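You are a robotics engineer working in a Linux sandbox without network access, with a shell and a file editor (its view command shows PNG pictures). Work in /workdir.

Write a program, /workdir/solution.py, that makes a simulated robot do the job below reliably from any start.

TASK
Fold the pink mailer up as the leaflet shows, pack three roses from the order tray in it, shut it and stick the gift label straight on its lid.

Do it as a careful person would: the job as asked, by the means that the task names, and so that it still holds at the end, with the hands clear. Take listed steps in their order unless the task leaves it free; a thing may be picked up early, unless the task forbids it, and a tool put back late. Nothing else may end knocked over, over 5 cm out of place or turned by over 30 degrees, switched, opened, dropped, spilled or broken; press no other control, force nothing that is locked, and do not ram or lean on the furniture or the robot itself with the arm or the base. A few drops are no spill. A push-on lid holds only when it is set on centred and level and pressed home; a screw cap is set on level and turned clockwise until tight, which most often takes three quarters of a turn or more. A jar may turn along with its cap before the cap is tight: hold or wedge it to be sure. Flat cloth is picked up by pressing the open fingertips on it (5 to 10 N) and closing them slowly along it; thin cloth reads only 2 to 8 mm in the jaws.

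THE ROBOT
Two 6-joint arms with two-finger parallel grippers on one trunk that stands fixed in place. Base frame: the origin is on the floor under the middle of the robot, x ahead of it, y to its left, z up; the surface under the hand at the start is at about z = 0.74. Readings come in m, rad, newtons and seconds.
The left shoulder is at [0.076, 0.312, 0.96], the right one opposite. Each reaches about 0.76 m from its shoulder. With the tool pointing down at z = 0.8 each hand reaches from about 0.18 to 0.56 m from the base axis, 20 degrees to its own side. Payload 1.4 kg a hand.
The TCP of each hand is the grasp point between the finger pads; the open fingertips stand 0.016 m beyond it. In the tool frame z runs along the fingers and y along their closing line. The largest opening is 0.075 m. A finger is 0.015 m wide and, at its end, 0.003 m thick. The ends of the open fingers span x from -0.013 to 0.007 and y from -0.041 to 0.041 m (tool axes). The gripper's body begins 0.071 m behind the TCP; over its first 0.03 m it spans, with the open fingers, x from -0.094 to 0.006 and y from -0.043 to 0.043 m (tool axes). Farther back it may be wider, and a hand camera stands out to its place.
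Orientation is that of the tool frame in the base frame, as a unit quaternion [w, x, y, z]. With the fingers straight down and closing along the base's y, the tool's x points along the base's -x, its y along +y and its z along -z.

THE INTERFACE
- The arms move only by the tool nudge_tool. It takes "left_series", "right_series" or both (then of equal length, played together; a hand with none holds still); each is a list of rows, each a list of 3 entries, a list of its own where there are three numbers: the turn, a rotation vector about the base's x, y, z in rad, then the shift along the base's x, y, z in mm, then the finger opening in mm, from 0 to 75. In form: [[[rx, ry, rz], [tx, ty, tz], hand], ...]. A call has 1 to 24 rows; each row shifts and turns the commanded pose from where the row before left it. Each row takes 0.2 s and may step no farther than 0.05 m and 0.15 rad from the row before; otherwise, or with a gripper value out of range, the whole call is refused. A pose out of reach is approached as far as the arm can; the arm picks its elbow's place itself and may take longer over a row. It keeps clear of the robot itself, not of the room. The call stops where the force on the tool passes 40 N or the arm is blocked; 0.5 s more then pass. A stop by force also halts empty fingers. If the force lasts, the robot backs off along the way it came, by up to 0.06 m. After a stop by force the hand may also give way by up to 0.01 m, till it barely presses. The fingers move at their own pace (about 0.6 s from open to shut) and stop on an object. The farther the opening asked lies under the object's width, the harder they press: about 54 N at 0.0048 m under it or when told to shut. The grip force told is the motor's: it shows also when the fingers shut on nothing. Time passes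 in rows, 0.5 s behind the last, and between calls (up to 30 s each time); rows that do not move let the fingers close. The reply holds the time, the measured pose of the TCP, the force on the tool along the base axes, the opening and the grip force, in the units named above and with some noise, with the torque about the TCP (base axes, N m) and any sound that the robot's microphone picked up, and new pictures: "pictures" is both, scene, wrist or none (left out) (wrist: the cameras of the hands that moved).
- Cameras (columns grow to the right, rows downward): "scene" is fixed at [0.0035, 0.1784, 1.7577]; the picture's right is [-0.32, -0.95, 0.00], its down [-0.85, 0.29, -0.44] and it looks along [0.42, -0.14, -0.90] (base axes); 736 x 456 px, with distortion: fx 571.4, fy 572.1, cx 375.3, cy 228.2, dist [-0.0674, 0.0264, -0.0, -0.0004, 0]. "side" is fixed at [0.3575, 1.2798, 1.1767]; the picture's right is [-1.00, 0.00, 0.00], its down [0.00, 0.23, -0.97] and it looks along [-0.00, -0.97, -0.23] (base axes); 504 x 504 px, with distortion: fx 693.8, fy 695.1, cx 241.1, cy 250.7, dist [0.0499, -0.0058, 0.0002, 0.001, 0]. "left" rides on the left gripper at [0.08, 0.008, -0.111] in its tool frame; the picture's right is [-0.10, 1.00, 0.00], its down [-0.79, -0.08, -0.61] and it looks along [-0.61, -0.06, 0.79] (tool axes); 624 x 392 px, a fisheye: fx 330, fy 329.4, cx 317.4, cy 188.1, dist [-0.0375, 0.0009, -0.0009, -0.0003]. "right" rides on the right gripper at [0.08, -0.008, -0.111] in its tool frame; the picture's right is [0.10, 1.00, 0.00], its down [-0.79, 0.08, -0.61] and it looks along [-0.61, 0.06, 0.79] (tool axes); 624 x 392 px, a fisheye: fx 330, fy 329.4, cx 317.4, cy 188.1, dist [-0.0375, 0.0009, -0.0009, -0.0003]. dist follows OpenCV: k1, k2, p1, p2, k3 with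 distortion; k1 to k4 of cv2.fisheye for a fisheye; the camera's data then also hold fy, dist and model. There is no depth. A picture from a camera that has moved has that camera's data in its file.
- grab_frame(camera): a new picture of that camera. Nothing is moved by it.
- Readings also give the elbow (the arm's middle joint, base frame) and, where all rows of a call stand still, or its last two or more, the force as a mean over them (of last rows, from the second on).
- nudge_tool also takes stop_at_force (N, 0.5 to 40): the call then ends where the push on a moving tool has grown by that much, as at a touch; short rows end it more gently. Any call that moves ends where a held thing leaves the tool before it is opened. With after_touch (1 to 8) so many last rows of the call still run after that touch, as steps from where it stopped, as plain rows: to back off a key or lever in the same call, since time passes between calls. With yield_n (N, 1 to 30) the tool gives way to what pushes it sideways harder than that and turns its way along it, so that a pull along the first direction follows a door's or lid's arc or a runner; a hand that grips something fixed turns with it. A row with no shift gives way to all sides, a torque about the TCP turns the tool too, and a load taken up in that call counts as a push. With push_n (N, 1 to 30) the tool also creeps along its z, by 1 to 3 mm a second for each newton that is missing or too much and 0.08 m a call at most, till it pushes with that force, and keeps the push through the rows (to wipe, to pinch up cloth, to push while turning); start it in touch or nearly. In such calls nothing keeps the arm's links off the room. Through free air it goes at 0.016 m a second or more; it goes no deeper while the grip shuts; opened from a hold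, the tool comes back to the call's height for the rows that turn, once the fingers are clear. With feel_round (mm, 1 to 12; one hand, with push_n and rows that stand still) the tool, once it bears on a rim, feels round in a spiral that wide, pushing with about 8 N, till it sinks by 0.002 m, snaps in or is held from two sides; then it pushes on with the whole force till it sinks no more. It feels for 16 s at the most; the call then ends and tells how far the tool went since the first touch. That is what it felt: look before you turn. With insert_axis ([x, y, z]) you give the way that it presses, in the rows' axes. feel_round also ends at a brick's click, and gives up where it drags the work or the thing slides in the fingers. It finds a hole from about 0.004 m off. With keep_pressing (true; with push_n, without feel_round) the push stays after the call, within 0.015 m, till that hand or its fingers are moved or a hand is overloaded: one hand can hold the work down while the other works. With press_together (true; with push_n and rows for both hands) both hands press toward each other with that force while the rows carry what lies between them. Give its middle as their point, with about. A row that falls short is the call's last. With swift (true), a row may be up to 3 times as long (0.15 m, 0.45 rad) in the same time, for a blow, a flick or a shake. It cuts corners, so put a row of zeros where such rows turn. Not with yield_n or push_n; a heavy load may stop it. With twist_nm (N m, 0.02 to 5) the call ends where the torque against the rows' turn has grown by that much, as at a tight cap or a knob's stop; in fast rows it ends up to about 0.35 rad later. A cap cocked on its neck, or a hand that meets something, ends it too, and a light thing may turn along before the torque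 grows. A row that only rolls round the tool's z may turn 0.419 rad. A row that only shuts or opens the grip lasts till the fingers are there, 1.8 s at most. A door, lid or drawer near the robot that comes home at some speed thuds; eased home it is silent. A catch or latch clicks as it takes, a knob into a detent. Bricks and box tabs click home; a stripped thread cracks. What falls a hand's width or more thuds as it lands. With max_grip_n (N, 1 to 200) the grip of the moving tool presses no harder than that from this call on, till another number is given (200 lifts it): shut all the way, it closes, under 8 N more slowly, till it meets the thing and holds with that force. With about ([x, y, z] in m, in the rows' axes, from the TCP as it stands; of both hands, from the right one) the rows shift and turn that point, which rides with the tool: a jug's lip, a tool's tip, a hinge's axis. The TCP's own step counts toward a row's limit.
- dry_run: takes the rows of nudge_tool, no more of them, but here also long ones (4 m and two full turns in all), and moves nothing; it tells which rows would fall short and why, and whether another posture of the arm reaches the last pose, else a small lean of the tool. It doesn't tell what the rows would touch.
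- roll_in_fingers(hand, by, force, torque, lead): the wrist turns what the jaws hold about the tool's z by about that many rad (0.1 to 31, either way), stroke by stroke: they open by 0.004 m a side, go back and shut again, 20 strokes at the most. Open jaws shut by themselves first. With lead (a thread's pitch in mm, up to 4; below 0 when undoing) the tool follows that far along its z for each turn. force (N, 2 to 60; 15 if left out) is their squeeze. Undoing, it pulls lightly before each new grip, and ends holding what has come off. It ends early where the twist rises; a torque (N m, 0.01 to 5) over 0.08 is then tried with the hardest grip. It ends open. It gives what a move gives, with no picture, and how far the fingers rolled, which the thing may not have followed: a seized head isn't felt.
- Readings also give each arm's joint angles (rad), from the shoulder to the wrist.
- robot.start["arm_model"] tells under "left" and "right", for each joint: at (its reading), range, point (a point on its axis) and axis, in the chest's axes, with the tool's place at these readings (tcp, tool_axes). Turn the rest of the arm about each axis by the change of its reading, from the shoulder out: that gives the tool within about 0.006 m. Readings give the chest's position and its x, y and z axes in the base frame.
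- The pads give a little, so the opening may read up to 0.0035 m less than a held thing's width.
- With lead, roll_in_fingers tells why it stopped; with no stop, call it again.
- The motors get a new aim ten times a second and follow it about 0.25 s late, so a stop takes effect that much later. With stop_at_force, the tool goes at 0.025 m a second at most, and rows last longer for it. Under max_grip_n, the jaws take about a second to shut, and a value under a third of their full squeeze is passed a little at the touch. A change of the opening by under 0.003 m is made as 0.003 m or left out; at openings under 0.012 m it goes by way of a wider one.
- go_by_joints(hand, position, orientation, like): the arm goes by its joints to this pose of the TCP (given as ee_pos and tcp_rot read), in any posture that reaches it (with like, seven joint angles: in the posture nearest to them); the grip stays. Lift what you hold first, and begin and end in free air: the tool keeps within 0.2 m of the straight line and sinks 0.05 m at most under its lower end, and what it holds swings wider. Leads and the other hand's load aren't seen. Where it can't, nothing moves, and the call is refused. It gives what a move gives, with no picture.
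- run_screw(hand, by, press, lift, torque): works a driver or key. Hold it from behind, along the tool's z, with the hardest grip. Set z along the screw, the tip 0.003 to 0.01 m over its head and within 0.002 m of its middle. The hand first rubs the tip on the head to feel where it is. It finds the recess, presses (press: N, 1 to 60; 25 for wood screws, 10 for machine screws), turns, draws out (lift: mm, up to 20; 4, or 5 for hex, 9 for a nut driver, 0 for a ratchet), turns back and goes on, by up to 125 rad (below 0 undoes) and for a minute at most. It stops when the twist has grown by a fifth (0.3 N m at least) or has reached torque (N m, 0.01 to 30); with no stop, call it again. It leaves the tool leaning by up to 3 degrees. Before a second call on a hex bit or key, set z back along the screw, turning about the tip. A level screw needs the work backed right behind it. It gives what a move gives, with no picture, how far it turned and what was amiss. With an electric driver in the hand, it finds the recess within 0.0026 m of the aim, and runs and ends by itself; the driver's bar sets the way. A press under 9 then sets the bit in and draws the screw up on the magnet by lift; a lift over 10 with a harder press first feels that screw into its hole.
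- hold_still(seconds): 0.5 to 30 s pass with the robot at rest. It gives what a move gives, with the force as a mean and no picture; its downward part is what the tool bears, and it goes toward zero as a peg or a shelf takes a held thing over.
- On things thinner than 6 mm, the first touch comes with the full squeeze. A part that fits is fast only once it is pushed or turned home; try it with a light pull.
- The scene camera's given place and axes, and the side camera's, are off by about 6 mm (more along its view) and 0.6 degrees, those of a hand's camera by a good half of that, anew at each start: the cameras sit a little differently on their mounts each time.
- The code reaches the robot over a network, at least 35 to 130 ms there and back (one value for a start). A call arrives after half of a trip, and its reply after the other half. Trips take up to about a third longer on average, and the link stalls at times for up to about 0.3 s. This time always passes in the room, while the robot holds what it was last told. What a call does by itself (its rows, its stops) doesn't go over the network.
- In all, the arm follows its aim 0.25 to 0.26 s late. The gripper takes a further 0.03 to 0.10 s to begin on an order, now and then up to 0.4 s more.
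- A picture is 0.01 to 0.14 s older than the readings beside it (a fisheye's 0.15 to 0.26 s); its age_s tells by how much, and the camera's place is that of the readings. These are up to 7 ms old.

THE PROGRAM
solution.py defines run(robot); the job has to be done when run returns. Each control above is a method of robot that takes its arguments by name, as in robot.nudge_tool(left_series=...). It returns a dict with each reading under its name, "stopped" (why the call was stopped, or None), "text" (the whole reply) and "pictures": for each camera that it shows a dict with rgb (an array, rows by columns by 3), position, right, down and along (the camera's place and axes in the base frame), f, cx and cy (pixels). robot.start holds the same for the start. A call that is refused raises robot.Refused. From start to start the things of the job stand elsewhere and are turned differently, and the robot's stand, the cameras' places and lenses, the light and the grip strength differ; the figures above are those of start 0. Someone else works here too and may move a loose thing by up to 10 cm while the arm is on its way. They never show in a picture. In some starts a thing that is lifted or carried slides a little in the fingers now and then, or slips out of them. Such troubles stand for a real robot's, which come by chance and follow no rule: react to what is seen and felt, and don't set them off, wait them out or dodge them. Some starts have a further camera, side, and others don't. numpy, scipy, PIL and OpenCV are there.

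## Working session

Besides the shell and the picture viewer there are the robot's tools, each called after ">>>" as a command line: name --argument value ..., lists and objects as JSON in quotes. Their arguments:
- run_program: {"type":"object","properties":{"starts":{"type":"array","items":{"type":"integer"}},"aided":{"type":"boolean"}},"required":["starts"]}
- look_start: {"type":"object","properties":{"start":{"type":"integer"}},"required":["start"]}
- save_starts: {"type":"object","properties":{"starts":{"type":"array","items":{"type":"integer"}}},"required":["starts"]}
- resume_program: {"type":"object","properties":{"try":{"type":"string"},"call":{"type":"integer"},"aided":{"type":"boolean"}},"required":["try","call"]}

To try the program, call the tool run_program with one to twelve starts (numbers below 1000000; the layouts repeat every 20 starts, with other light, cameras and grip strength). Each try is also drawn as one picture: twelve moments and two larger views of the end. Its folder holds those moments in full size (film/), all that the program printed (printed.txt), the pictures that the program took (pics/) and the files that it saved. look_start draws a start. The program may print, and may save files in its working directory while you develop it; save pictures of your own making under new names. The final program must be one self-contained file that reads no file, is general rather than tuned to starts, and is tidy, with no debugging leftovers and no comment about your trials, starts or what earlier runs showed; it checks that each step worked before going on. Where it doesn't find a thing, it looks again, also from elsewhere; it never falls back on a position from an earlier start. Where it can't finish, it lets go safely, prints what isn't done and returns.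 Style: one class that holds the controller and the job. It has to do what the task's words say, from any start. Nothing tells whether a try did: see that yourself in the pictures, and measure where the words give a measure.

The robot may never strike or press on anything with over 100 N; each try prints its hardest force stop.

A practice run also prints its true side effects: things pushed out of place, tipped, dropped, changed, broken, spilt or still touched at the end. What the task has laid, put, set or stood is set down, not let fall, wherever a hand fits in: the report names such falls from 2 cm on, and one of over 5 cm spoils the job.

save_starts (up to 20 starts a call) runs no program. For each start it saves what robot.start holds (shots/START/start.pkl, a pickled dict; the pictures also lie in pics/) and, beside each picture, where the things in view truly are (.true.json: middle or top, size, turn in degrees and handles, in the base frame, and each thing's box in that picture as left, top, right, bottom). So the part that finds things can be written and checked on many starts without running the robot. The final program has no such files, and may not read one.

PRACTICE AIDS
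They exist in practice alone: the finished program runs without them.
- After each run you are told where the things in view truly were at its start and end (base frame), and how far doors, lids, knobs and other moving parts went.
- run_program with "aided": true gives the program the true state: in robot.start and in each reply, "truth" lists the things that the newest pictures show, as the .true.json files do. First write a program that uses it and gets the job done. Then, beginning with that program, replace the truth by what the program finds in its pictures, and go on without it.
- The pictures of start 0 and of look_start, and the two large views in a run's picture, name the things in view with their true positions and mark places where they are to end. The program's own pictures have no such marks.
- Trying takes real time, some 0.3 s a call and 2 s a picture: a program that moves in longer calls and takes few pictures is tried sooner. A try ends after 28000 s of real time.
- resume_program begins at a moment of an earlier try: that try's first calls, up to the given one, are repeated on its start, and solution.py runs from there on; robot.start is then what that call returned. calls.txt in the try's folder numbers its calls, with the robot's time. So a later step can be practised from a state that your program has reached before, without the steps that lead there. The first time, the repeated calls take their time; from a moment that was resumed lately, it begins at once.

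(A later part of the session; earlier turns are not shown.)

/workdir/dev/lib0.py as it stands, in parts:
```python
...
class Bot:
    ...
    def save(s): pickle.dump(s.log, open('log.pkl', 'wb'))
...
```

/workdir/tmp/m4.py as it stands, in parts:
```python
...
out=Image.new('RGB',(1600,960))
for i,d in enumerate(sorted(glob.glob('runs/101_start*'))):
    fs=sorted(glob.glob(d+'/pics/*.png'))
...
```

```bash
cd /workdir && cmp solution.py old/final_v3.py && echo same; sed -i 's/101_start/103_start/' tmp/m4.py; cat tmp/m4.py; ls runs | grep '^103'; cat runs/103_start*/printed.txt | wc -c; python3 tmp/m4.py
```

```text
same
from PIL import Image, ImageDraw
import glob,os,re
out=Image.new('RGB',(1600,960))
for i,d in enumerate(sorted(glob.glob('runs/103_start*'))):
    fs=sorted(glob.glob(d+'/pics/*.png'))
    seq=''.join(os.path.basename(f).split('_')[1][:2].replace('si','').replace('sc','s').replace('le','l').replace('ri','r') for f in fs)
    nums=[int(os.path.basename(f).split('_')[0]) for f in fs if 'side' not in f]
    att=[(nums[m.start()+1],nums[m.start()+4]-nums[m.start()+3]) for m in re.finditer('ssl',seq) if nums[m.start()]>200]
    print(d[-3:],att,seq[-8:],nums[-6:])
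    a=Image.open([f for f in fs if 'left' in f][-1]).convert('RGB').crop((190,0,440,200)).resize((400,320),Image.LANCZOS)
    ImageDraw.Draw(a).text((5,5),d[-3:],fill=(255,255,0))
    out.paste(a,((i%4)*400,(i//4)*320))
out.save('tmp/a.png')
103_start121
103_start124
103_start125
103_start126
103_start128
103_start129
103_start130
103_start133
103_start136
103_start137
103_start139
103_start142
0
121 [(401, 11), (426, 10), (452, 9)] rslrsrll [669, 671, 672, 675, 685, 712]
124 [(411, 11), (436, 10), (462, 9)] slrsrlll [668, 669, 672, 681, 685, 712]
125 [(408, 11), (433, 11), (459, 10)] slrsrlll [690, 691, 694, 703, 707, 734]
126 [(390, 11), (415, 4), (434, 11), (461, 9)] rslrsrll [667, 669, 670, 673, 682, 709]
128 [(407, 11), (432, 10), (458, 9)] slrsrlll [675, 676, 679, 688, 692, 719]
129 [(404, 12), (430, 10), (456, 9)] rslrsrll [660, 662, 663, 666, 675, 703]
130 [(392, 12), (418, 12), (445, 10)] slrsrlll [704, 705, 708, 716, 720, 748]
133 [(408, 11), (433, 10), (459, 10)] rslrsrll [665, 667, 668, 671, 680, 708]
136 [(418, 11), (443, 10), (469, 10)] slrsrlll [694, 695, 698, 707, 711, 738]
137 [(368, 12), (395, 11), (421, 11)] slrsrlll [627, 628, 631, 640, 644, 672]
139 [(414, 11), (439, 10), (465, 9)] rslrsrll [680, 682, 683, 686, 695, 722]
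142 [(416, 11), (442, 11), (469, 9)] rslrsrll [676, 678, 679, 682, 693, 721]
```

```bash
cd /workdir && wc solution.py && grep -n -E "open\(|pickle|truth|imwrite|\.save\(|start [0-9]|trial|debug" solution.py | head -20; grep -n -E "^class |^def " solution.py; for d in runs/103_start*; do echo $d; ls $d | tr '\n' ' '; echo; cat $d/printed.txt; done
```

```text
  1822  12882 105814 solution.py
115:class Packer:
1821:def run(robot):
runs/103_start121
calls.txt film film.png pics printed.txt solution.py 
runs/103_start124
calls.txt film film.png pics printed.txt solution.py 
runs/103_start125
calls.txt film film.png pics printed.txt solution.py 
runs/103_start126
calls.txt film film.png pics printed.txt solution.py 
runs/103_start128
calls.txt film film.png pics printed.txt solution.py 
runs/103_start129
calls.txt film film.png pics printed.txt solution.py 
runs/103_start130
calls.txt film film.png pics printed.txt solution.py 
runs/103_start133
calls.txt film film.png pics printed.txt solution.py 
runs/103_start136
calls.txt film film.png pics printed.txt solution.py 
runs/103_start137
calls.txt film film.png pics printed.txt solution.py 
runs/103_start139
calls.txt film film.png pics printed.txt solution.py 
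runs/103_start142
calls.txt film film.png pics printed.txt solution.py 
```

View /workdir/tmp/a.png

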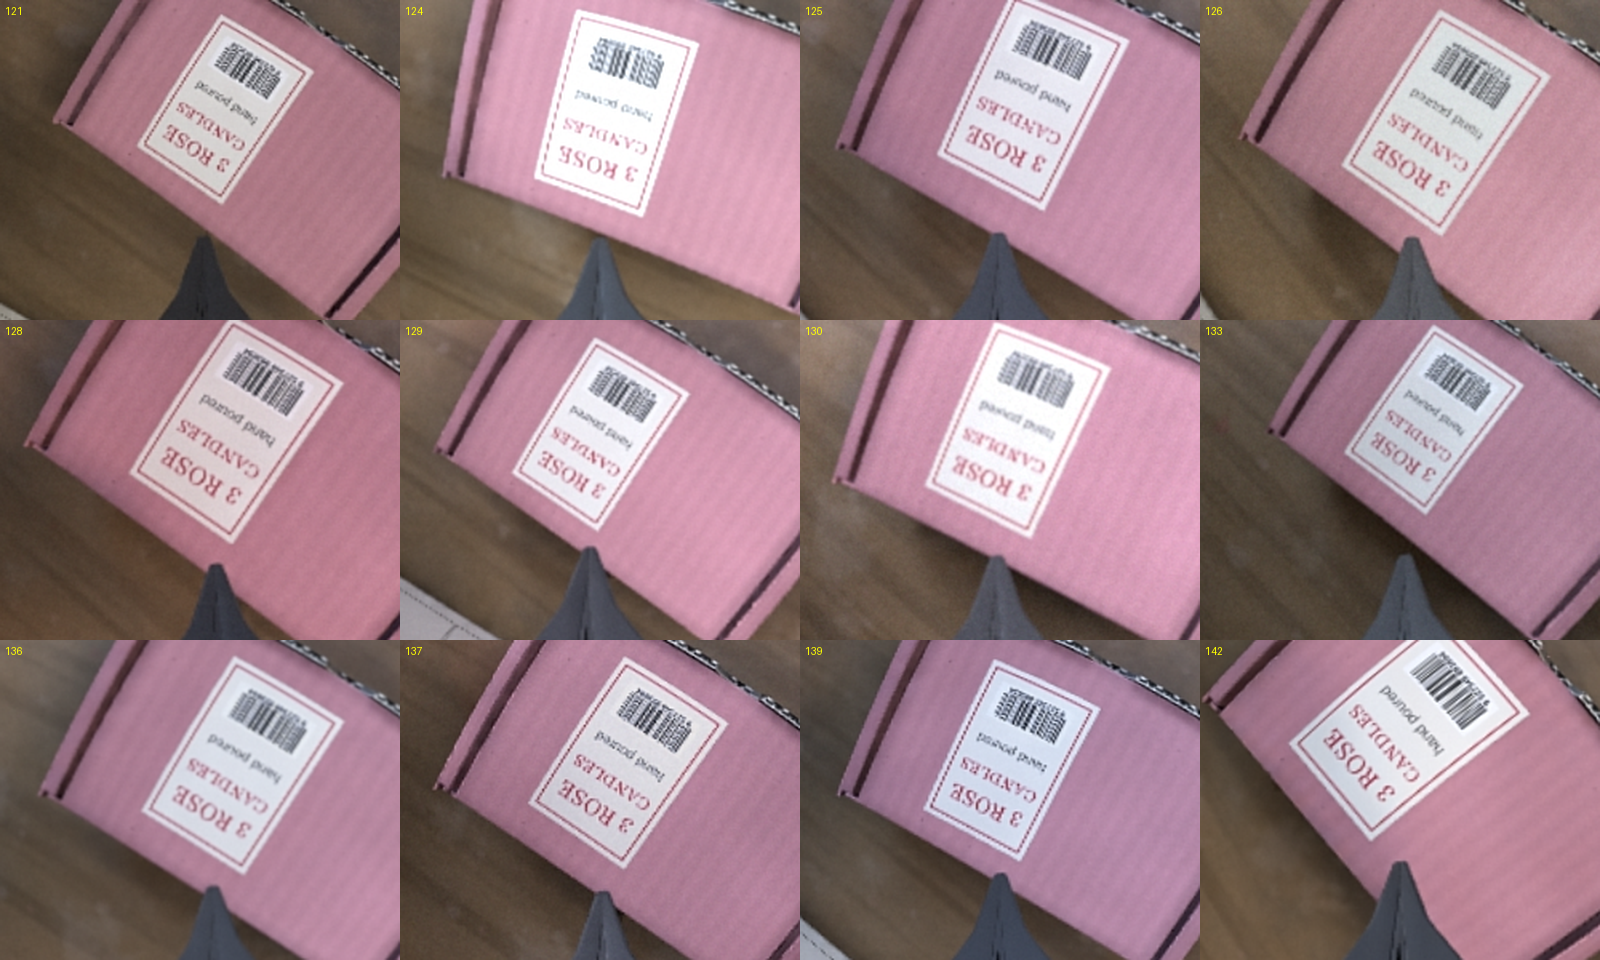

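```bash
cd /workdir && python3 - <<'E'
from PIL import Image, ImageDraw
import glob
ds=sorted(glob.glob('runs/103_start*'))
print(Image.open(ds[0]+'/film.png').size)
import os
print(sorted(os.listdir(ds[0]+'/film')))
for f in sorted(glob.glob(ds[0]+'/film/*'))[-3:]:
    print(f, Image.open(f).size)
E
sed -n 410,440p runs/103_start126/calls.txt | cut -c1-260
```

```text
(1280, 1000)
['00_0s.png', '01_98s.png', '02_247s.png', '03_470s.png', '04_592s.png', '05_722s.png', '06_874s.png', '07_960s.png', '08_1044s.png', '09_1134s.png', '10_1227s.png', '11_1371s.png']
runs/103_start121/film/09_1134s.png (640, 400)
runs/103_start121/film/10_1227s.png (640, 400)
runs/103_start121/film/11_1371s.png (640, 400)
410 824.7 s nudge_tool
411 825.8 s hold_still
412 825.9 s grab_frame
413 831.3 s nudge_tool
414 832.9 s nudge_tool
415 834.0 s hold_still
416 834.1 s grab_frame
417 835.2 s hold_still
418 835.3 s grab_frame
419 835.4 s grab_frame
420 841.2 s nudge_tool
421 841.2 s grab_frame
422 845.7 s nudge_tool
423 846.8 s hold_still
424 846.9 s grab_frame
425 849.4 s nudge_tool
426 850.5 s hold_still
427 850.6 s grab_frame
428 853.2 s nudge_tool
429 857.0 s nudge_tool
430 859.3 s nudge_tool
431 865.2 s nudge_tool
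432 867.8 s nudge_tool
433 871.2 s nudge_tool
434 875.4 s nudge_tool
435 876.5 s hold_still
436 876.6 s grab_frame
437 882.1 s nudge_tool
438 884.3 s nudge_tool
439 885.4 s hold_still
440 885.4 s grab_frame
```

```bash
cd /workdir && python3 - <<'E'
from PIL import Image, ImageDraw
import glob,os
d='runs/103_start126'
fs=[f for f in sorted(glob.glob(d+'/pics/*.png')) if 412<=int(os.path.basename(f).split('_')[0])<=462 and 'side' not in f]
print([os.path.basename(f) for f in fs])
fs=fs[:16]
out=Image.new('RGB',(1760,1104))
for i,f in enumerate(fs):
    a=Image.open(f).convert('RGB').resize((440,276),Image.LANCZOS)
    ImageDraw.Draw(a).text((5,5),os.path.basename(f),fill=(255,255,0))
    out.paste(a,((i%4)*440,(i//4)*276))
out.save('tmp/b126.png')
out=Image.new('RGB',(1920,900))
for i,d in enumerate(sorted(glob.glob('runs/103_start*'))):
    a=Image.open(sorted(glob.glob(d+'/film/*'))[-1]).convert('RGB').resize((480,300),Image.LANCZOS)
    ImageDraw.Draw(a).text((5,5),d[-3:],fill=(255,255,0))
    out.paste(a,((i%4)*480,(i//4)*300))
out.save('tmp/ends103.png')
E
```

```text
['412_right.png', '413_scene.png', '415_scene.png', '418_left.png', '421_left.png', '425_left.png', '429_left.png', '431_right.png', '432_scene.png', '434_scene.png', '437_left.png', '440_left.png', '451_left.png', '456_left.png', '458_right.png', '459_scene.png', '461_scene.png']
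```

View /workdir/tmp/b126.png

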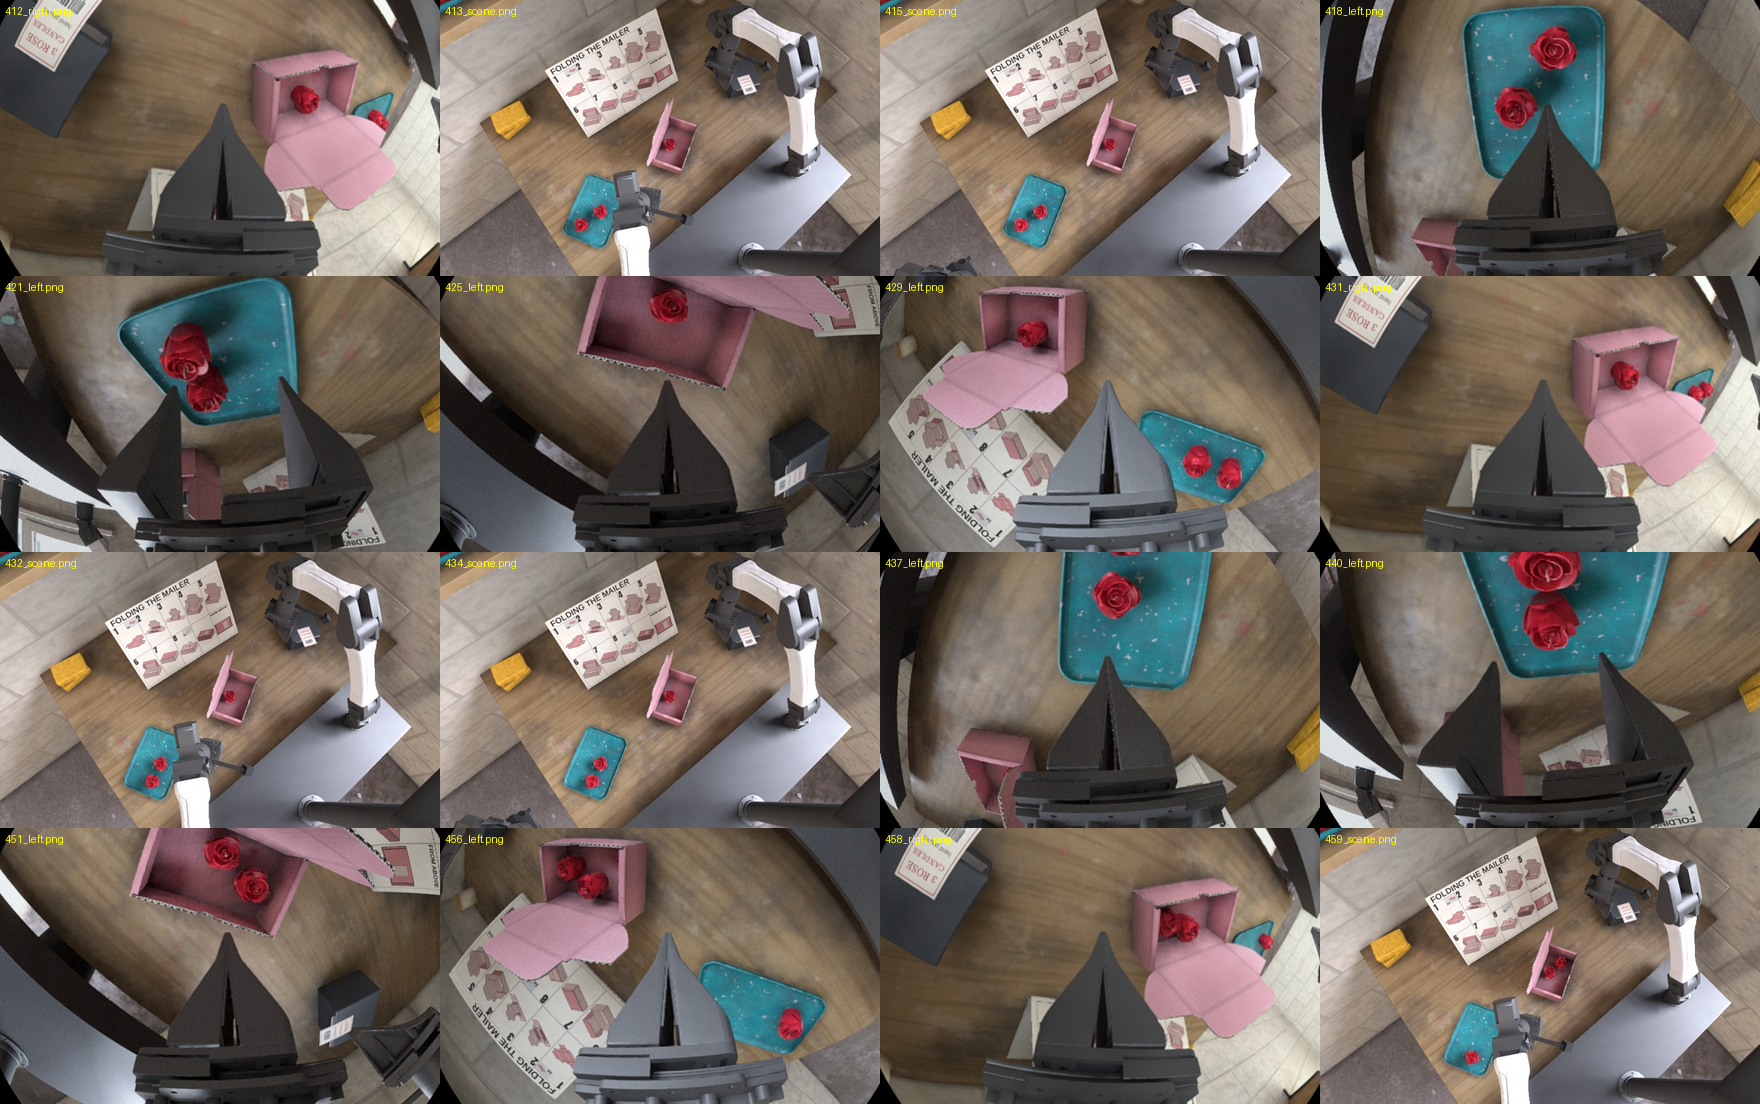

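View /workdir/tmp/ends103.png

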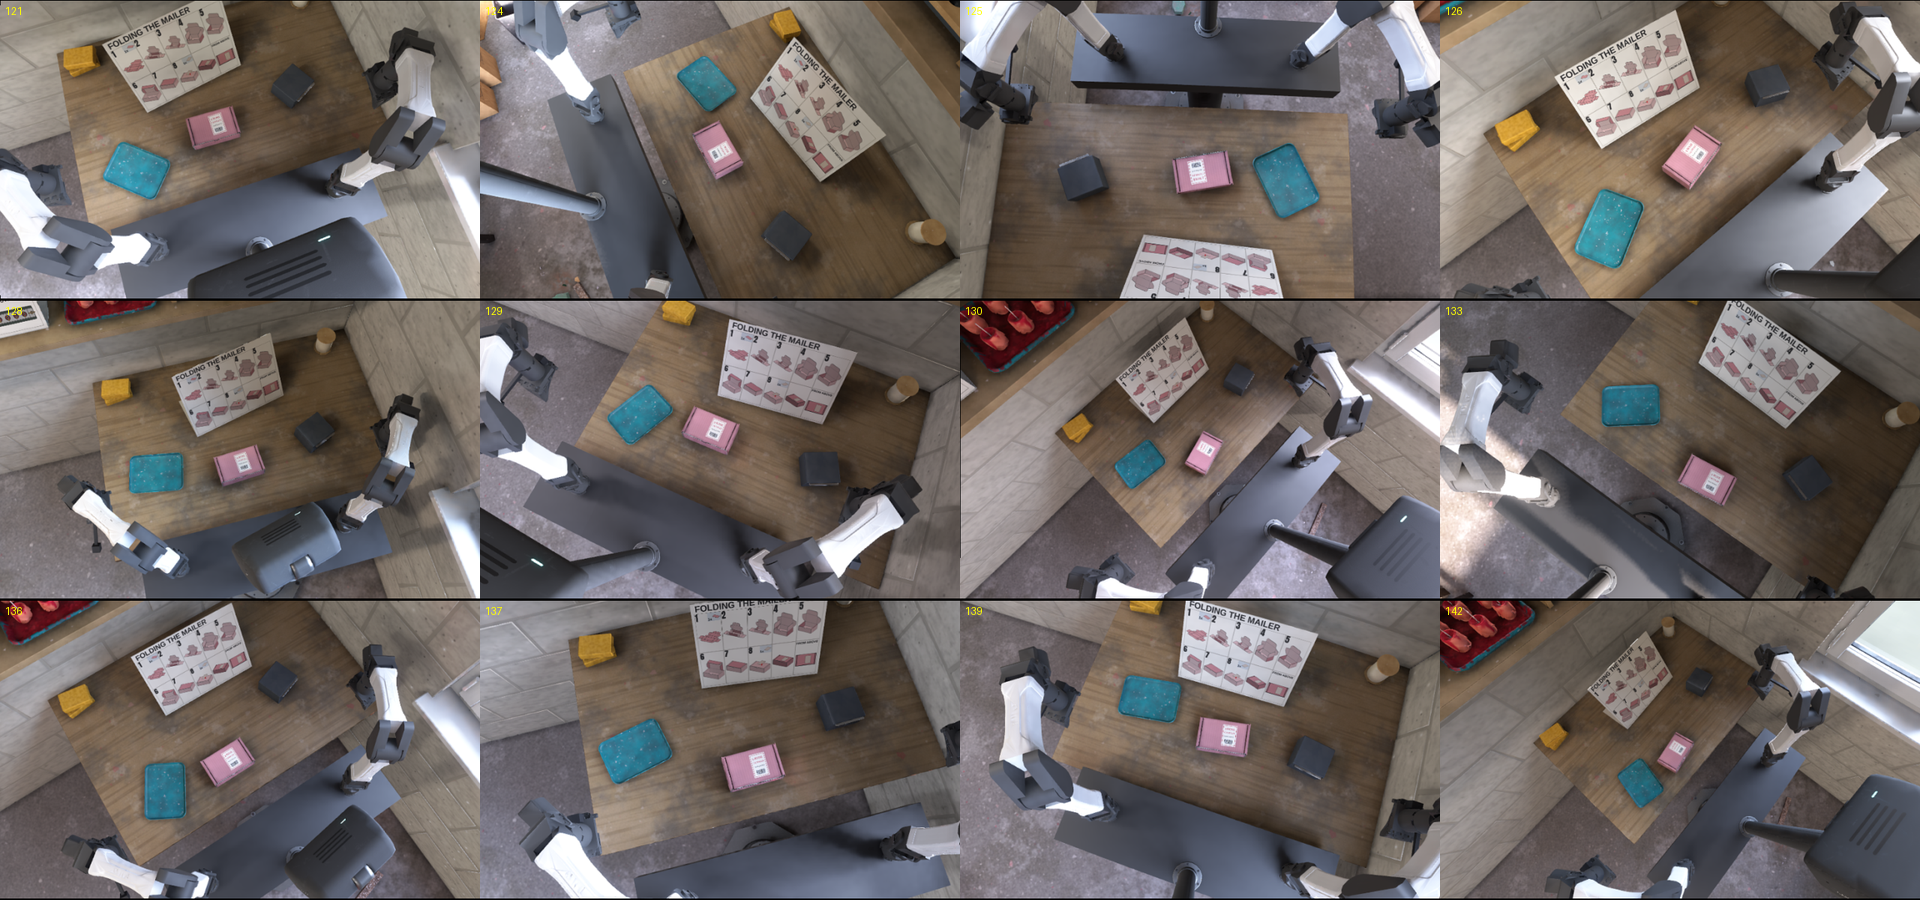

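View /workdir/runs/103_start129/film.png

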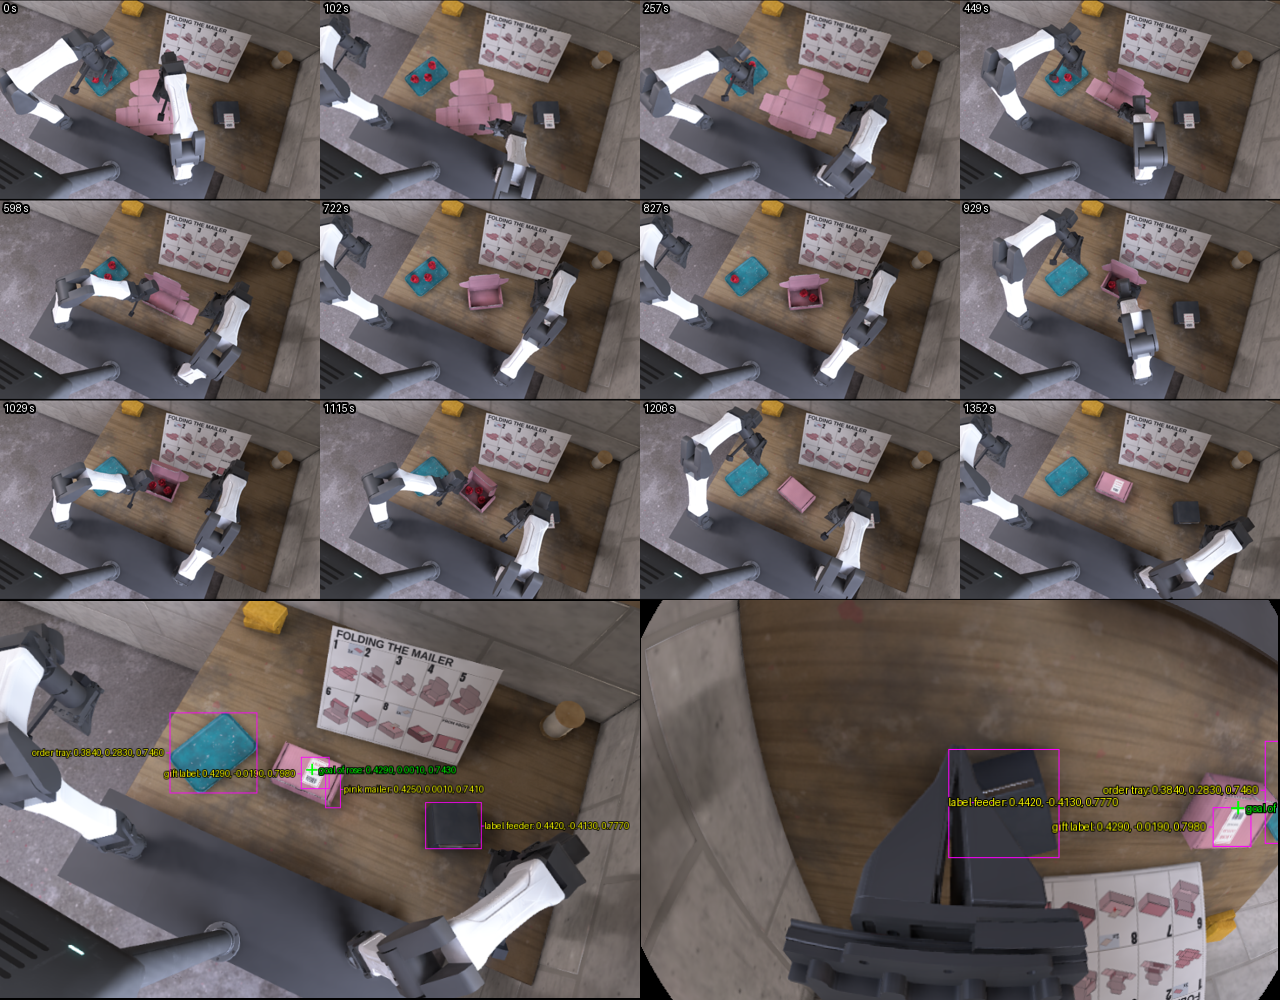

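View /workdir/runs/103_start137/film.png

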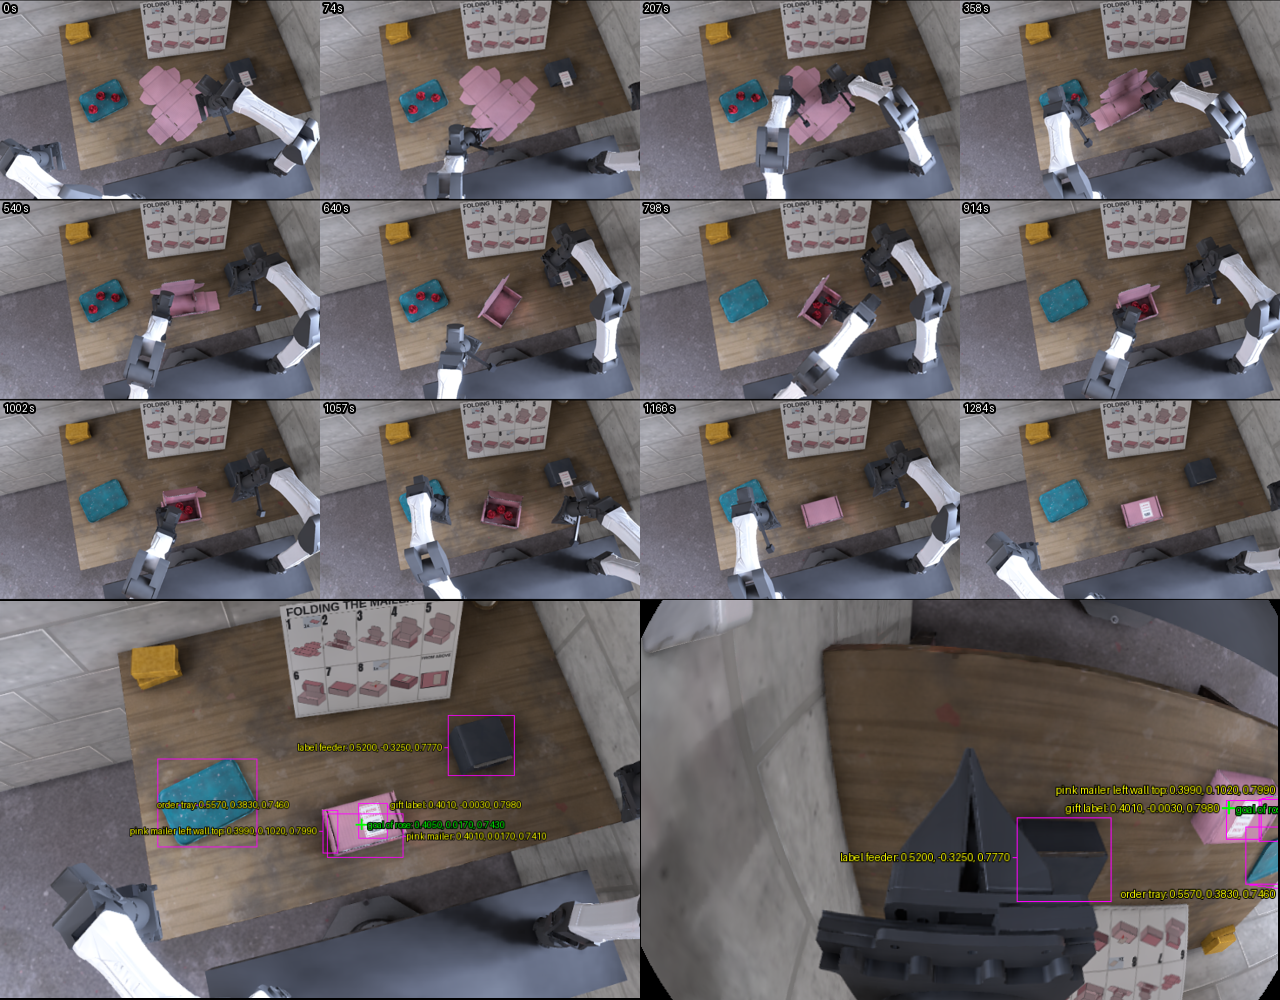

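```bash
cd /workdir && diff old/final_v2.py old/final_v3.py; grep -n "    def " solution.py | sed -n '1,200p' | tail -40; ls; ls tmp | grep -i leaf
```

```text
89a90,91
> # How far (mm) a hanging label may seem shifted along itself merely by the way that it sags.
> LABEL_SAG = (-1, 10)
1577c1579,1580
<         places = [place for place in self.find_roses(views, self.things['tray'].middle, 0.14 * (1 + attempt)) if not self.inside(place)]
---
>         places = self.find_roses(views, self.things['tray'].middle, 0.14 * (1 + attempt))
>         places = [place for place in places if not self.inside(place)]
1758,1759d1760
<             if miss and np.abs(miss[0][:2] / (2, 1)).max() < 4 and abs(miss[1]) < 2.5:
<                 break
1761,1762c1762,1767
<                 hold = hold[0] - miss[1], hold[1]
<                 middle = middle - self.rot(2, self.yaw) @ [miss[0][0], miss[0][1] - 0.42 * miss[1], 0] / 1000
---
>                 (along, across, _), turn = miss
>                 along -= np.clip(along, *LABEL_SAG)
>                 if abs(along) < 3 and abs(across) < 4 and abs(turn) < 2.5:
>                     break
>                 hold = hold[0] - turn, hold[1]
>                 middle = middle - self.rot(2, self.yaw) @ [along, across - 0.42 * turn, 0] / 1000
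1362:    def path_press_label(self, u, v):
1365:    def label_hold(self, stages=()):
1367:        def cost(hold):
1375:    def slide(self, sides, place, pull):
1387:    def make_room(self, holder, *paths, own=()):
1399:    def distance_to(self, place):
1403:    def push_to(self, place, point):
1416:    def lay_out_blank(self):
1428:    def pry_ear(self, attempt):
1435:    def lift_back_wall(self, _):
1443:    def turn_lid_over(self, _):
1449:    def tip_over(self, _):
1454:    def raise_front_wall(self, _):
1467:    def raise_walls(self):
1483:    def nudge_back_wall(self, side, attempt):
1488:    def fold_ear(self, side, end, attempt):
1495:    def roll_side_wall(self, side):
1506:    def stroke(self, side, squeeze):
1516:    def lock_side_wall(self, side, _):
1532:    def lock_side(self, side):
1547:    def take_side_wall(self, side, *place):
1555:    def hand_over(self, side, *place):
1562:    def fold_mailer(self):
1570:    def inside(self, place):
1573:    def seek_roses(self, lean, attempt):
1589:    def take_rose(self, lean, attempt):
1605:    def set_rose(self, slot):
1619:    def place_for_roses(self, holder):
1627:    def pack_rose(self, attempt):
1645:    def pack_roses(self):
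1652:    def bend_wing(self, side):
1658:    def pinch_wing(self, side, attempt):
1664:    def fold_wing(self, side):
1671:    def bend_tuck(self, _):
1681:    def lower_lid(self, _):
1685:    def press_lid_home(self, push):
1693:    def shut_lid(self, _):
1711:    def shut_mailer(self):
1727:    def seek_label(self, attempt):
1734:    def take_label(self):
dev
dry.py
ed.py
exp
fin.py
lg
mk.py
mo
off.py
old
opt.py
pics
py
runs
shots
sm
solution.py
src
start0
tmp
```

```bash
cd /workdir && sed -n 60,114p solution.py; sed -n 1335,1375p solution.py; sed -n 1725,1822p solution.py
```

```text
OUTLINE = {panel: np.array(half + [(u, -v) for u, v in half[::-1]]) for panel, half in HALVES.items()}
for _side in (LEFT, RIGHT):
    _ear = [(56.5, 85), (60, 134.5), (92, 134.5), (107, 110), (109, 85)]
    for _panel, _corners in {('ear', BACK): _ear, ('ear', FRONT): [(-u, v) for u, v in _ear[::-1]],
                             ('outer',): [(-55, 88.3), (-55, 145.3), (55, 145.3), (55, 88.3)],
                             ('top',): [(-51, 145.3), (-51, 152.1), (51, 152.1), (51, 145.3)],
                             ('inner',): [(-51, 152.1), (-48.5, 207), (48.5, 207), (51, 152.1)],
                             ('wing',): [(113, 76.4), (121, 96), (136, 111), (158, 125), (192, 125), (207, 76.4)]}.items():
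        OUTLINE[(*_panel, _side)] = np.array(_corners[::_side]) * [1., _side]
# Points round every panel, each with one just within it and one just ahead; their panels; whether the card is cut there.
_points, PANEL_MAP = [], np.full((600, 600), 255, np.uint8)
for _number, _corners in enumerate(OUTLINE.values()):
    cv2.fillPoly(PANEL_MAP, [np.int32(_corners + 300)], _number)
    for _ends in np.stack([_corners, np.roll(_corners, -1, 0)], 1):
        _length = np.linalg.norm(_ends[1] - _ends[0])
        _u, _v = (_ends[1] - _ends[0]) / _length
        _cut = not any(np.allclose(_ends @ way, distance) for _, way, distance in CREASES.values())
        for _point in np.linspace(*_ends, 2 * round(_length / 5) + 1)[1::2] + (0 if _cut else (-_v, _u)):
            _points.append((np.r_[_point, 0] + [(0, 0, 0), (2 * _v, -2 * _u, 0), (_u, _v, 0)], _number, _cut))
EDGE, EDGE_PANEL, EDGE_CUT = (np.stack(column, np.ndim(column[0]) // 2) for column in zip(*_points))
# How far (mm, degrees) the mailer may have changed unasked between two looks, and a camera (m, rad) may be off.
DRIFT, CAMERA_PLAY = {'u': 10, 'v': 10, 'turn': 5, 'tilt': 0.01, 'lift': 0.01}, np.repeat([0.001, 0.004], 3)

# The left half of the flat blank's rim, and the sides of the slots in it, each with the card on its right.
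RIM = [[(-110.7, 11), (-110.7, 85), (-109, 85), (-107, 110), (-92, 134.5), (-60, 134.5), (-55, 134.5), (-55, 145.3),
        (-51, 145.3), (-51, 152), (-48.5, 207), (48.5, 207), (51, 152), (51, 145.3), (55, 145.3), (55, 134.5),
        (60, 134.5), (92, 134.5), (107, 110), (109, 85), (114, 82), (121, 96), (136, 111), (158, 125), (192, 125),
        (207, 78), (215.5, 77.5), (215.5, 73), (247, 72), (256, 69), (263, 62), (266.5, 52), (266.5, 0)],
       [(17, 79.2), (39, 79.2)], [(39, 83.8), (17, 83.8)], [(-39, 79.2), (-17, 79.2)], [(-17, 83.8), (-39, 83.8)]]
LABEL_HEIGHT, LABEL_PLACE = 0.075, (2, -18, 58)
# How far (mm) a hanging label may seem shifted along itself merely by the way that it sags.
LABEL_SAG = (-1, 10)
# Where a hand holds the blank down: the point, the hand's turn and the force.
ON_BASE, ON_FLAP = ((25, 15, 3), (0, -20, 30), 20), ((-20, 132, 3), (0, 0, 35), 25)
ON_RIDGE, ON_LEAF = ((0, 85.5, 61), (75, -15, 30), 20), ((0, 80, 61), (75, -15, 30), 20)
SHUT = {'lid': 90, 'tuck': 89}
# Where the roses are to stand (u, v), with the spin and the lean of the hand that sets them there.
SLOTS = [(24, 0, 0, 46), (-6, -43, -100, 23), (-4, 43, -92, 27)]
SPARE_SLOTS = [(24, -30, -5, 48), (24, 30, 5, 48), (-14, 0, 0, 25)]
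# The stages (u, z) in which the label's near end is peeled off the feeder, laid on the lid, and left there.
PEEL = [(-24, 9), (-22, 17), (-18, 28), (-13, 45), (-13, 80)]
LAY = [(-20, 62), (-19, 42), (-19, 35), (-23, 22), (-26, 11)]
LEAVE = [*[(-26, 13)] * 4, (-38, 16), (-70, 18)]
# Where (u, v from its middle) the label is pressed on; at the second place it is held while the other hand leaves.
DABS = [(26, 0), (13, 0), (0, 0), (-14, 0), (-28, 0), (-28, 15), (-28, -15), (28, -15), (28, 15)]

# A picture with its camera's data, where that camera is, the pixels that the robot hides, and how unsure that place is.
View = namedtuple('View', 'picture position axes hidden play', defaults=[None, 1])
# Points on the panels' edges in a picture, the way out of the panel, the length in sight at each; the silhouette.
Edges = namedtuple('Edges', 'pixels outward length shape')
# A point of a hand's path: where the fingertip is, the tool's axes, the opening, the force that it exerts,
# which fingertip is meant (+1 or -1 along the tool's y, 0 for their middle), and the mm per row on the way there.
Way = namedtuple('Way', 'point axes gap force finger speed')


        return Way(place + [0, 0, (35 + rise) / 1000] + axes @ [0.006, 0, 0.014], axes, gap, np.zeros(3), 0, speed)

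    def rose_grasp(self, number, lean, rise=2):
        """How awkward this rose is to take past the other things and the open lid, and the Ways to it and up again."""
        panels, grasps = [self.panel_block(panel) for panel in OUTLINE], []
        for spin in sorted(range(-150, 151, 10), key=abs):
            down = self.on_rose(self.roses[number], spin, lean, 64, rise, 12)
            path = [self.eased(self.drawn(down, 45), 25), down, self.eased(down, 80, 15)]
            room = min(self.off_blocks(self.balls_at(LEFT, way), panels) for way in path)
            grasps.append((self.awkward(LEFT, path, 'tray', f'rose {number}') + max(30 - room, 0) ** 2, path))
        return min(grasps, key=lambda grasp: grasp[0])

    def path_set_rose(self, slot, gap=0):
        u, v, spin, lean = slot
        return [self.on_rose(self.to_base((u - short, v, 0)), np.degrees(self.yaw) + spin, lean, gap, rise, speed)
                for short, rise, speed in ((15, 80, 20), (5, 53, 10), (0, 0, 8))]

    def on_label(self, middle, yaw, hold, u, z, gap=0, speed=10):
        """The right hand's Way for a label's near end: u along it and z over its middle; hold is slant and lean."""
        (slant, lean), frame = np.radians(hold), self.rot(2, yaw)
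        axes = frame @ self.rot(1, -lean) @ self.rot(0, slant) @ self.rot(2, -np.pi / 2) @ DOWN
        return Way(middle + frame @ [u, 0, z] / 1000, axes, gap, np.zeros(3), 0, speed)

    def path_label(self, hold, middle, stages=LAY, gap=0):
        """The right hand's Ways for these stages over the lid."""
        return [self.on_label(middle, self.yaw, hold, u, z, gap, 4) for u, z in stages]

    def path_press_label(self, u, v):
        return self.path_press(LEFT, np.add(LABEL_PLACE, (u, v, 1)), (0, 0, 30), 8)

    def label_hold(self, stages=()):
        """The hold on the label that is easiest at the feeder, and in these stages over the lid."""
        def cost(hold):
            ways = [self.on_label(*self.label, hold, u, z) for u, z in ((-70, 25), PEEL[0], PEEL[-1])]
            ways += self.path_label(hold, self.to_base(LABEL_PLACE), stages)
            return self.awkward(RIGHT, ways, 'feeder', 'label') + abs(hold[0] - 25) + 3 * abs(hold[1] - 60)
        return min(product(range(-20, 41, 5), range(45, 71, 5)), key=cost)

    # ------------------------------------------------------------------ the job

    def slide(self, sides, place, pull):
        self.fix({**SHUT, ('wall', BACK): 90, ('wall', FRONT): 90, ('wing', LEFT): 95, ('wing', RIGHT): 95})

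    def seek_label(self, attempt):
        if attempt:
            self.park(RIGHT)
            self.find_label([self.scene_view()])
        place, yaw = self.label
        return self.find_label([self.look_at(RIGHT, place)], place, (0.16, 0.16), 0.001, np.degrees(yaw) + np.arange(-7, 7.5, 0.5))

    def take_label(self):
        """Peels the label off the feeder by the end that stands out; gives the hold."""
        for attempt in range(3):
            if not any(map(self.seek_label, range(3))):
                break
            hold = self.label_hold(LAY + LEAVE)
            self.play(RIGHT, [self.on_label(*self.label, hold, u, z, 24) for u, z in ((-70, 25), (-26, 1))])
            self.settle(RIGHT)
            self.taken_from[RIGHT] = self.on_label(*self.label, hold, 2 * attempt - 25, 6)
            self.go(RIGHT, self.taken_from[RIGHT], hold=6, max_grip_n=30)
            self.go(RIGHT, *(self.on_label(*self.label, hold, u, z, speed=4) for u, z in PEEL))
            self.load[RIGHT] = 50
            self.travel(RIGHT, self.path_label(hold, self.to_base(LABEL_PLACE))[0])
            self.load[RIGHT] = 0
            aim = self.aim_label(hold)
            if aim:
                return aim
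            self.taken_from = {}
        raise self.Failed('the label is not found or does not stay in the fingers')

    def aim_label(self, hold):
        """The hold and the aim at which the label is seen to hang straight over its place; None if it is not seen."""
        middle = self.to_base(LABEL_PLACE)
        self.settle(RIGHT)
        for attempt in range(4):
            view = self.look_at(LEFT, middle + [0, 0, 0.05])
            miss = self.label_miss(view, self.tip(RIGHT)[2] - 74, 39)
            if miss:
                (along, across, _), turn = miss
                along -= np.clip(along, *LABEL_SAG)
                if abs(along) < 3 and abs(across) < 4 and abs(turn) < 2.5:
                    break
                hold = hold[0] - turn, hold[1]
                middle = middle - self.rot(2, self.yaw) @ [along, across - 0.42 * turn, 0] / 1000
                self.go(RIGHT, self.path_label(hold, middle)[0], hold=2)
            elif attempt:
                return None
        return hold, middle

    def stick_label(self):
        laying = self.path_label(self.label_hold(), self.to_base(LABEL_PLACE), LAY + LEAVE)
        self.push_to(self.best_place([(RIGHT, laying), (LEFT, self.path_press_label(28, -15))]), (0, 78, 60))
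        self.look(LEFT)
        hold, middle = self.take_label()
        self.go(RIGHT, *self.path_label(hold, middle))
        self.settle(RIGHT)
        self.taken_from = {}
        self.travel(LEFT, self.path_press_label(*DABS[0])[0])
        for dab in DABS:
            path = self.path_press_label(*dab)
            self.go(LEFT, *path[1:], hold=3)
            if dab == DABS[1]:
                self.go(RIGHT, *self.path_label(hold, middle, LEAVE, 12))
                self.travel(RIGHT, self.aside(RIGHT))
            self.go(LEFT, *path[2:0:-1])
        self.release(LEFT)
        for _ in range(2):
            miss = self.label_miss(self.look_at(LEFT, self.to_base(LABEL_PLACE)))
            if miss and abs(miss[1]) < 6:
                return
        raise self.Failed('the label is not seen straight on the lid')

    def let_go(self, side):
        """A hand puts back what it carries, lets go of the mailer and leaves."""
        if side in self.taken_from and self.gap(side) > 0.15:
            down = self.taken_from[side]._replace(gap=self.opening[side])
            self.play(side, [self.eased(down, 40), down])
        if np.linalg.norm(self.tip(side)) < 220 or side in self.taken_from:
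            self.release(side, min(self.gap(side) + 20, 75), 60)
        self.park(side)

    def work(self):
        steps = {'fold the mailer': self.fold_mailer, 'pack the roses': self.pack_roses, 'shut the lid': self.shut_mailer,
                 'stick the label on': self.stick_label}
        try:
            for name in list(steps):
                steps[name]()
                del steps[name]
        except (self.Failed, self.robot.Refused) as trouble:
            print(f'Not done: {", ".join(steps)}. Reason: {trouble}.')
        for side in sorted(NAME, key=lambda side: -self.way[side].force[2]):
            try:
                self.let_go(side)
            except (self.Failed, self.robot.Refused) as trouble:
                print(f'Not done: take the {NAME[side]} hand clear. Reason: {trouble}.')


def run(robot):
    Packer(robot).work()
```

```bash
cd /workdir && grep -n "label" solution.py | sed -n 1,80p; ls src dev old; cat fin.py; ls runs/103_start129/pics | tail -22
```

```text
1:"""Folds the pink mailer, packs three roses in it, shuts it and sticks the gift label on its lid.
90:# How far (mm) a hanging label may seem shifted along itself merely by the way that it sags.
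99:# The stages (u, z) in which the label's near end is peeled off the feeder, laid on the lid, and left there.
103:# Where (u, v from its middle) the label is pressed on; at the second place it is held while the other hand leaves.
135:        self.scene_camera = self.label = self.front_limit = self.packing_place = None
739:    def label_cues(self, tint):
740:        """The cues of the label's two sides, its far end and its near end."""
756:    def find_label(self, views, middle=(0.52, -0.35), half=(0.3, 0.35), step=0.003, yaws=range(-80, 81, 4)):
757:        """Finds the bright label that stands out over the edge of the dark feeder."""
759:        cues = [*self.label_cues('bright'), ('bright', [self.oblong(-37, 37, 25)], [top]), ('cool', [top], [round_it])]
762:            self.label, axes = (place, yaw), self.rot(2, yaw)
764:            self.things['label'] = Block(place, axes, np.array([0.038, 0.025, 0.004]))
767:    def label_miss(self, view, rise=0, droop=0):
768:        """The label's shift (mm) and turn (degrees) from its place on the lid, or from hanging over that; None if unseen."""
771:        score, place, turn = self.match(plan, self.label_cues('pale')[:3], np.arange(-35, 35, 0.5))
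776:        found = [any(find([view]) for view in views) for find in (self.find_leaflet, self.find_label, self.find_tray)]
1330:    # ------------------------------------------------------------------ roses and label
1352:    def on_label(self, middle, yaw, hold, u, z, gap=0, speed=10):
1353:        """The right hand's Way for a label's near end: u along it and z over its middle; hold is slant and lean."""
1358:    def path_label(self, hold, middle, stages=LAY, gap=0):
1360:        return [self.on_label(middle, self.yaw, hold, u, z, gap, 4) for u, z in stages]
1362:    def path_press_label(self, u, v):
1365:    def label_hold(self, stages=()):
1366:        """The hold on the label that is easiest at the feeder, and in these stages over the lid."""
1368:            ways = [self.on_label(*self.label, hold, u, z) for u, z in ((-70, 25), PEEL[0], PEEL[-1])]
1369:            ways += self.path_label(hold, self.to_base(LABEL_PLACE), stages)
1370:            return self.awkward(RIGHT, ways, 'feeder', 'label') + abs(hold[0] - 25) + 3 * abs(hold[1] - 60)
1563:        self.until(lambda: self.scene_camera, self.calibrate, 'the flat mailer, the tray or the label is not found')
1727:    def seek_label(self, attempt):
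1730:            self.find_label([self.scene_view()])
1731:        place, yaw = self.label
1732:        return self.find_label([self.look_at(RIGHT, place)], place, (0.16, 0.16), 0.001, np.degrees(yaw) + np.arange(-7, 7.5, 0.5))
1734:    def take_label(self):
1735:        """Peels the label off the feeder by the end that stands out; gives the hold."""
1737:            if not any(map(self.seek_label, range(3))):
1739:            hold = self.label_hold(LAY + LEAVE)
1740:            self.play(RIGHT, [self.on_label(*self.label, hold, u, z, 24) for u, z in ((-70, 25), (-26, 1))])
1742:            self.taken_from[RIGHT] = self.on_label(*self.label, hold, 2 * attempt - 25, 6)
1744:            self.go(RIGHT, *(self.on_label(*self.label, hold, u, z, speed=4) for u, z in PEEL))
1746:            self.travel(RIGHT, self.path_label(hold, self.to_base(LABEL_PLACE))[0])
1748:            aim = self.aim_label(hold)
1752:        raise self.Failed('the label is not found or does not stay in the fingers')
1754:    def aim_label(self, hold):
1755:        """The hold and the aim at which the label is seen to hang straight over its place; None if it is not seen."""
1760:            miss = self.label_miss(view, self.tip(RIGHT)[2] - 74, 39)
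1768:                self.go(RIGHT, self.path_label(hold, middle)[0], hold=2)
1773:    def stick_label(self):
1774:        laying = self.path_label(self.label_hold(), self.to_base(LABEL_PLACE), LAY + LEAVE)
1775:        self.push_to(self.best_place([(RIGHT, laying), (LEFT, self.path_press_label(28, -15))]), (0, 78, 60))
1777:        hold, middle = self.take_label()
1778:        self.go(RIGHT, *self.path_label(hold, middle))
1781:        self.travel(LEFT, self.path_press_label(*DABS[0])[0])
1783:            path = self.path_press_label(*dab)
1786:                self.go(RIGHT, *self.path_label(hold, middle, LEAVE, 12))
1791:            miss = self.label_miss(self.look_at(LEFT, self.to_base(LABEL_PLACE)))
1794:        raise self.Failed('the label is not seen straight on the lid')
1807:                 'stick the label on': self.stick_label}
dev:
cal_states.pkl
calib.py
ctl.py
e1.py
e2.py
e3.py
e4.py
e5.py
jerr.py
lib.py
lib0.py
mk.py
mont.py
vis.py

old:
exp
final_v1.py
final_v2.py
final_v3.py
mk.py
off.py
opt.py
src
src_ctx12
src_ctx13
src_v1

src:
a_head.py
b_room.py
c_see.py
d_fit.py
f_fold.py
g_job.py
z_dev.py
"""fin.py: builds the final solution.py"""
import re, mk
s = mk.source()
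s = re.sub(r'^ *self\.last_score = .*\n', '', s, flags=re.M)
s = s.replace('''            self.misfit = self.agreement(views, cards, state)[1], scatter
            if self.misfit[0] < limit:''', '''            if self.agreement(views, cards, state)[1] < limit:''')
assert 'misfit' not in s and 'last_score' not in s
s += '\n\ndef run(robot):\n    Packer(robot).work()\n'
compile(s, 'solution.py', 'exec'); open('/workdir/solution.py', 'w').write(s)
640_left.json
640_left.png
641_scene.json
641_scene.png
654_left.json
654_left.png
656_right.json
656_right.png
657_scene.json
657_scene.png
660_left.json
660_left.png
662_right.json
662_right.png
663_scene.json
663_scene.png
666_right.json
666_right.png
675_left.json
675_left.png
703_left.json
703_left.png
```

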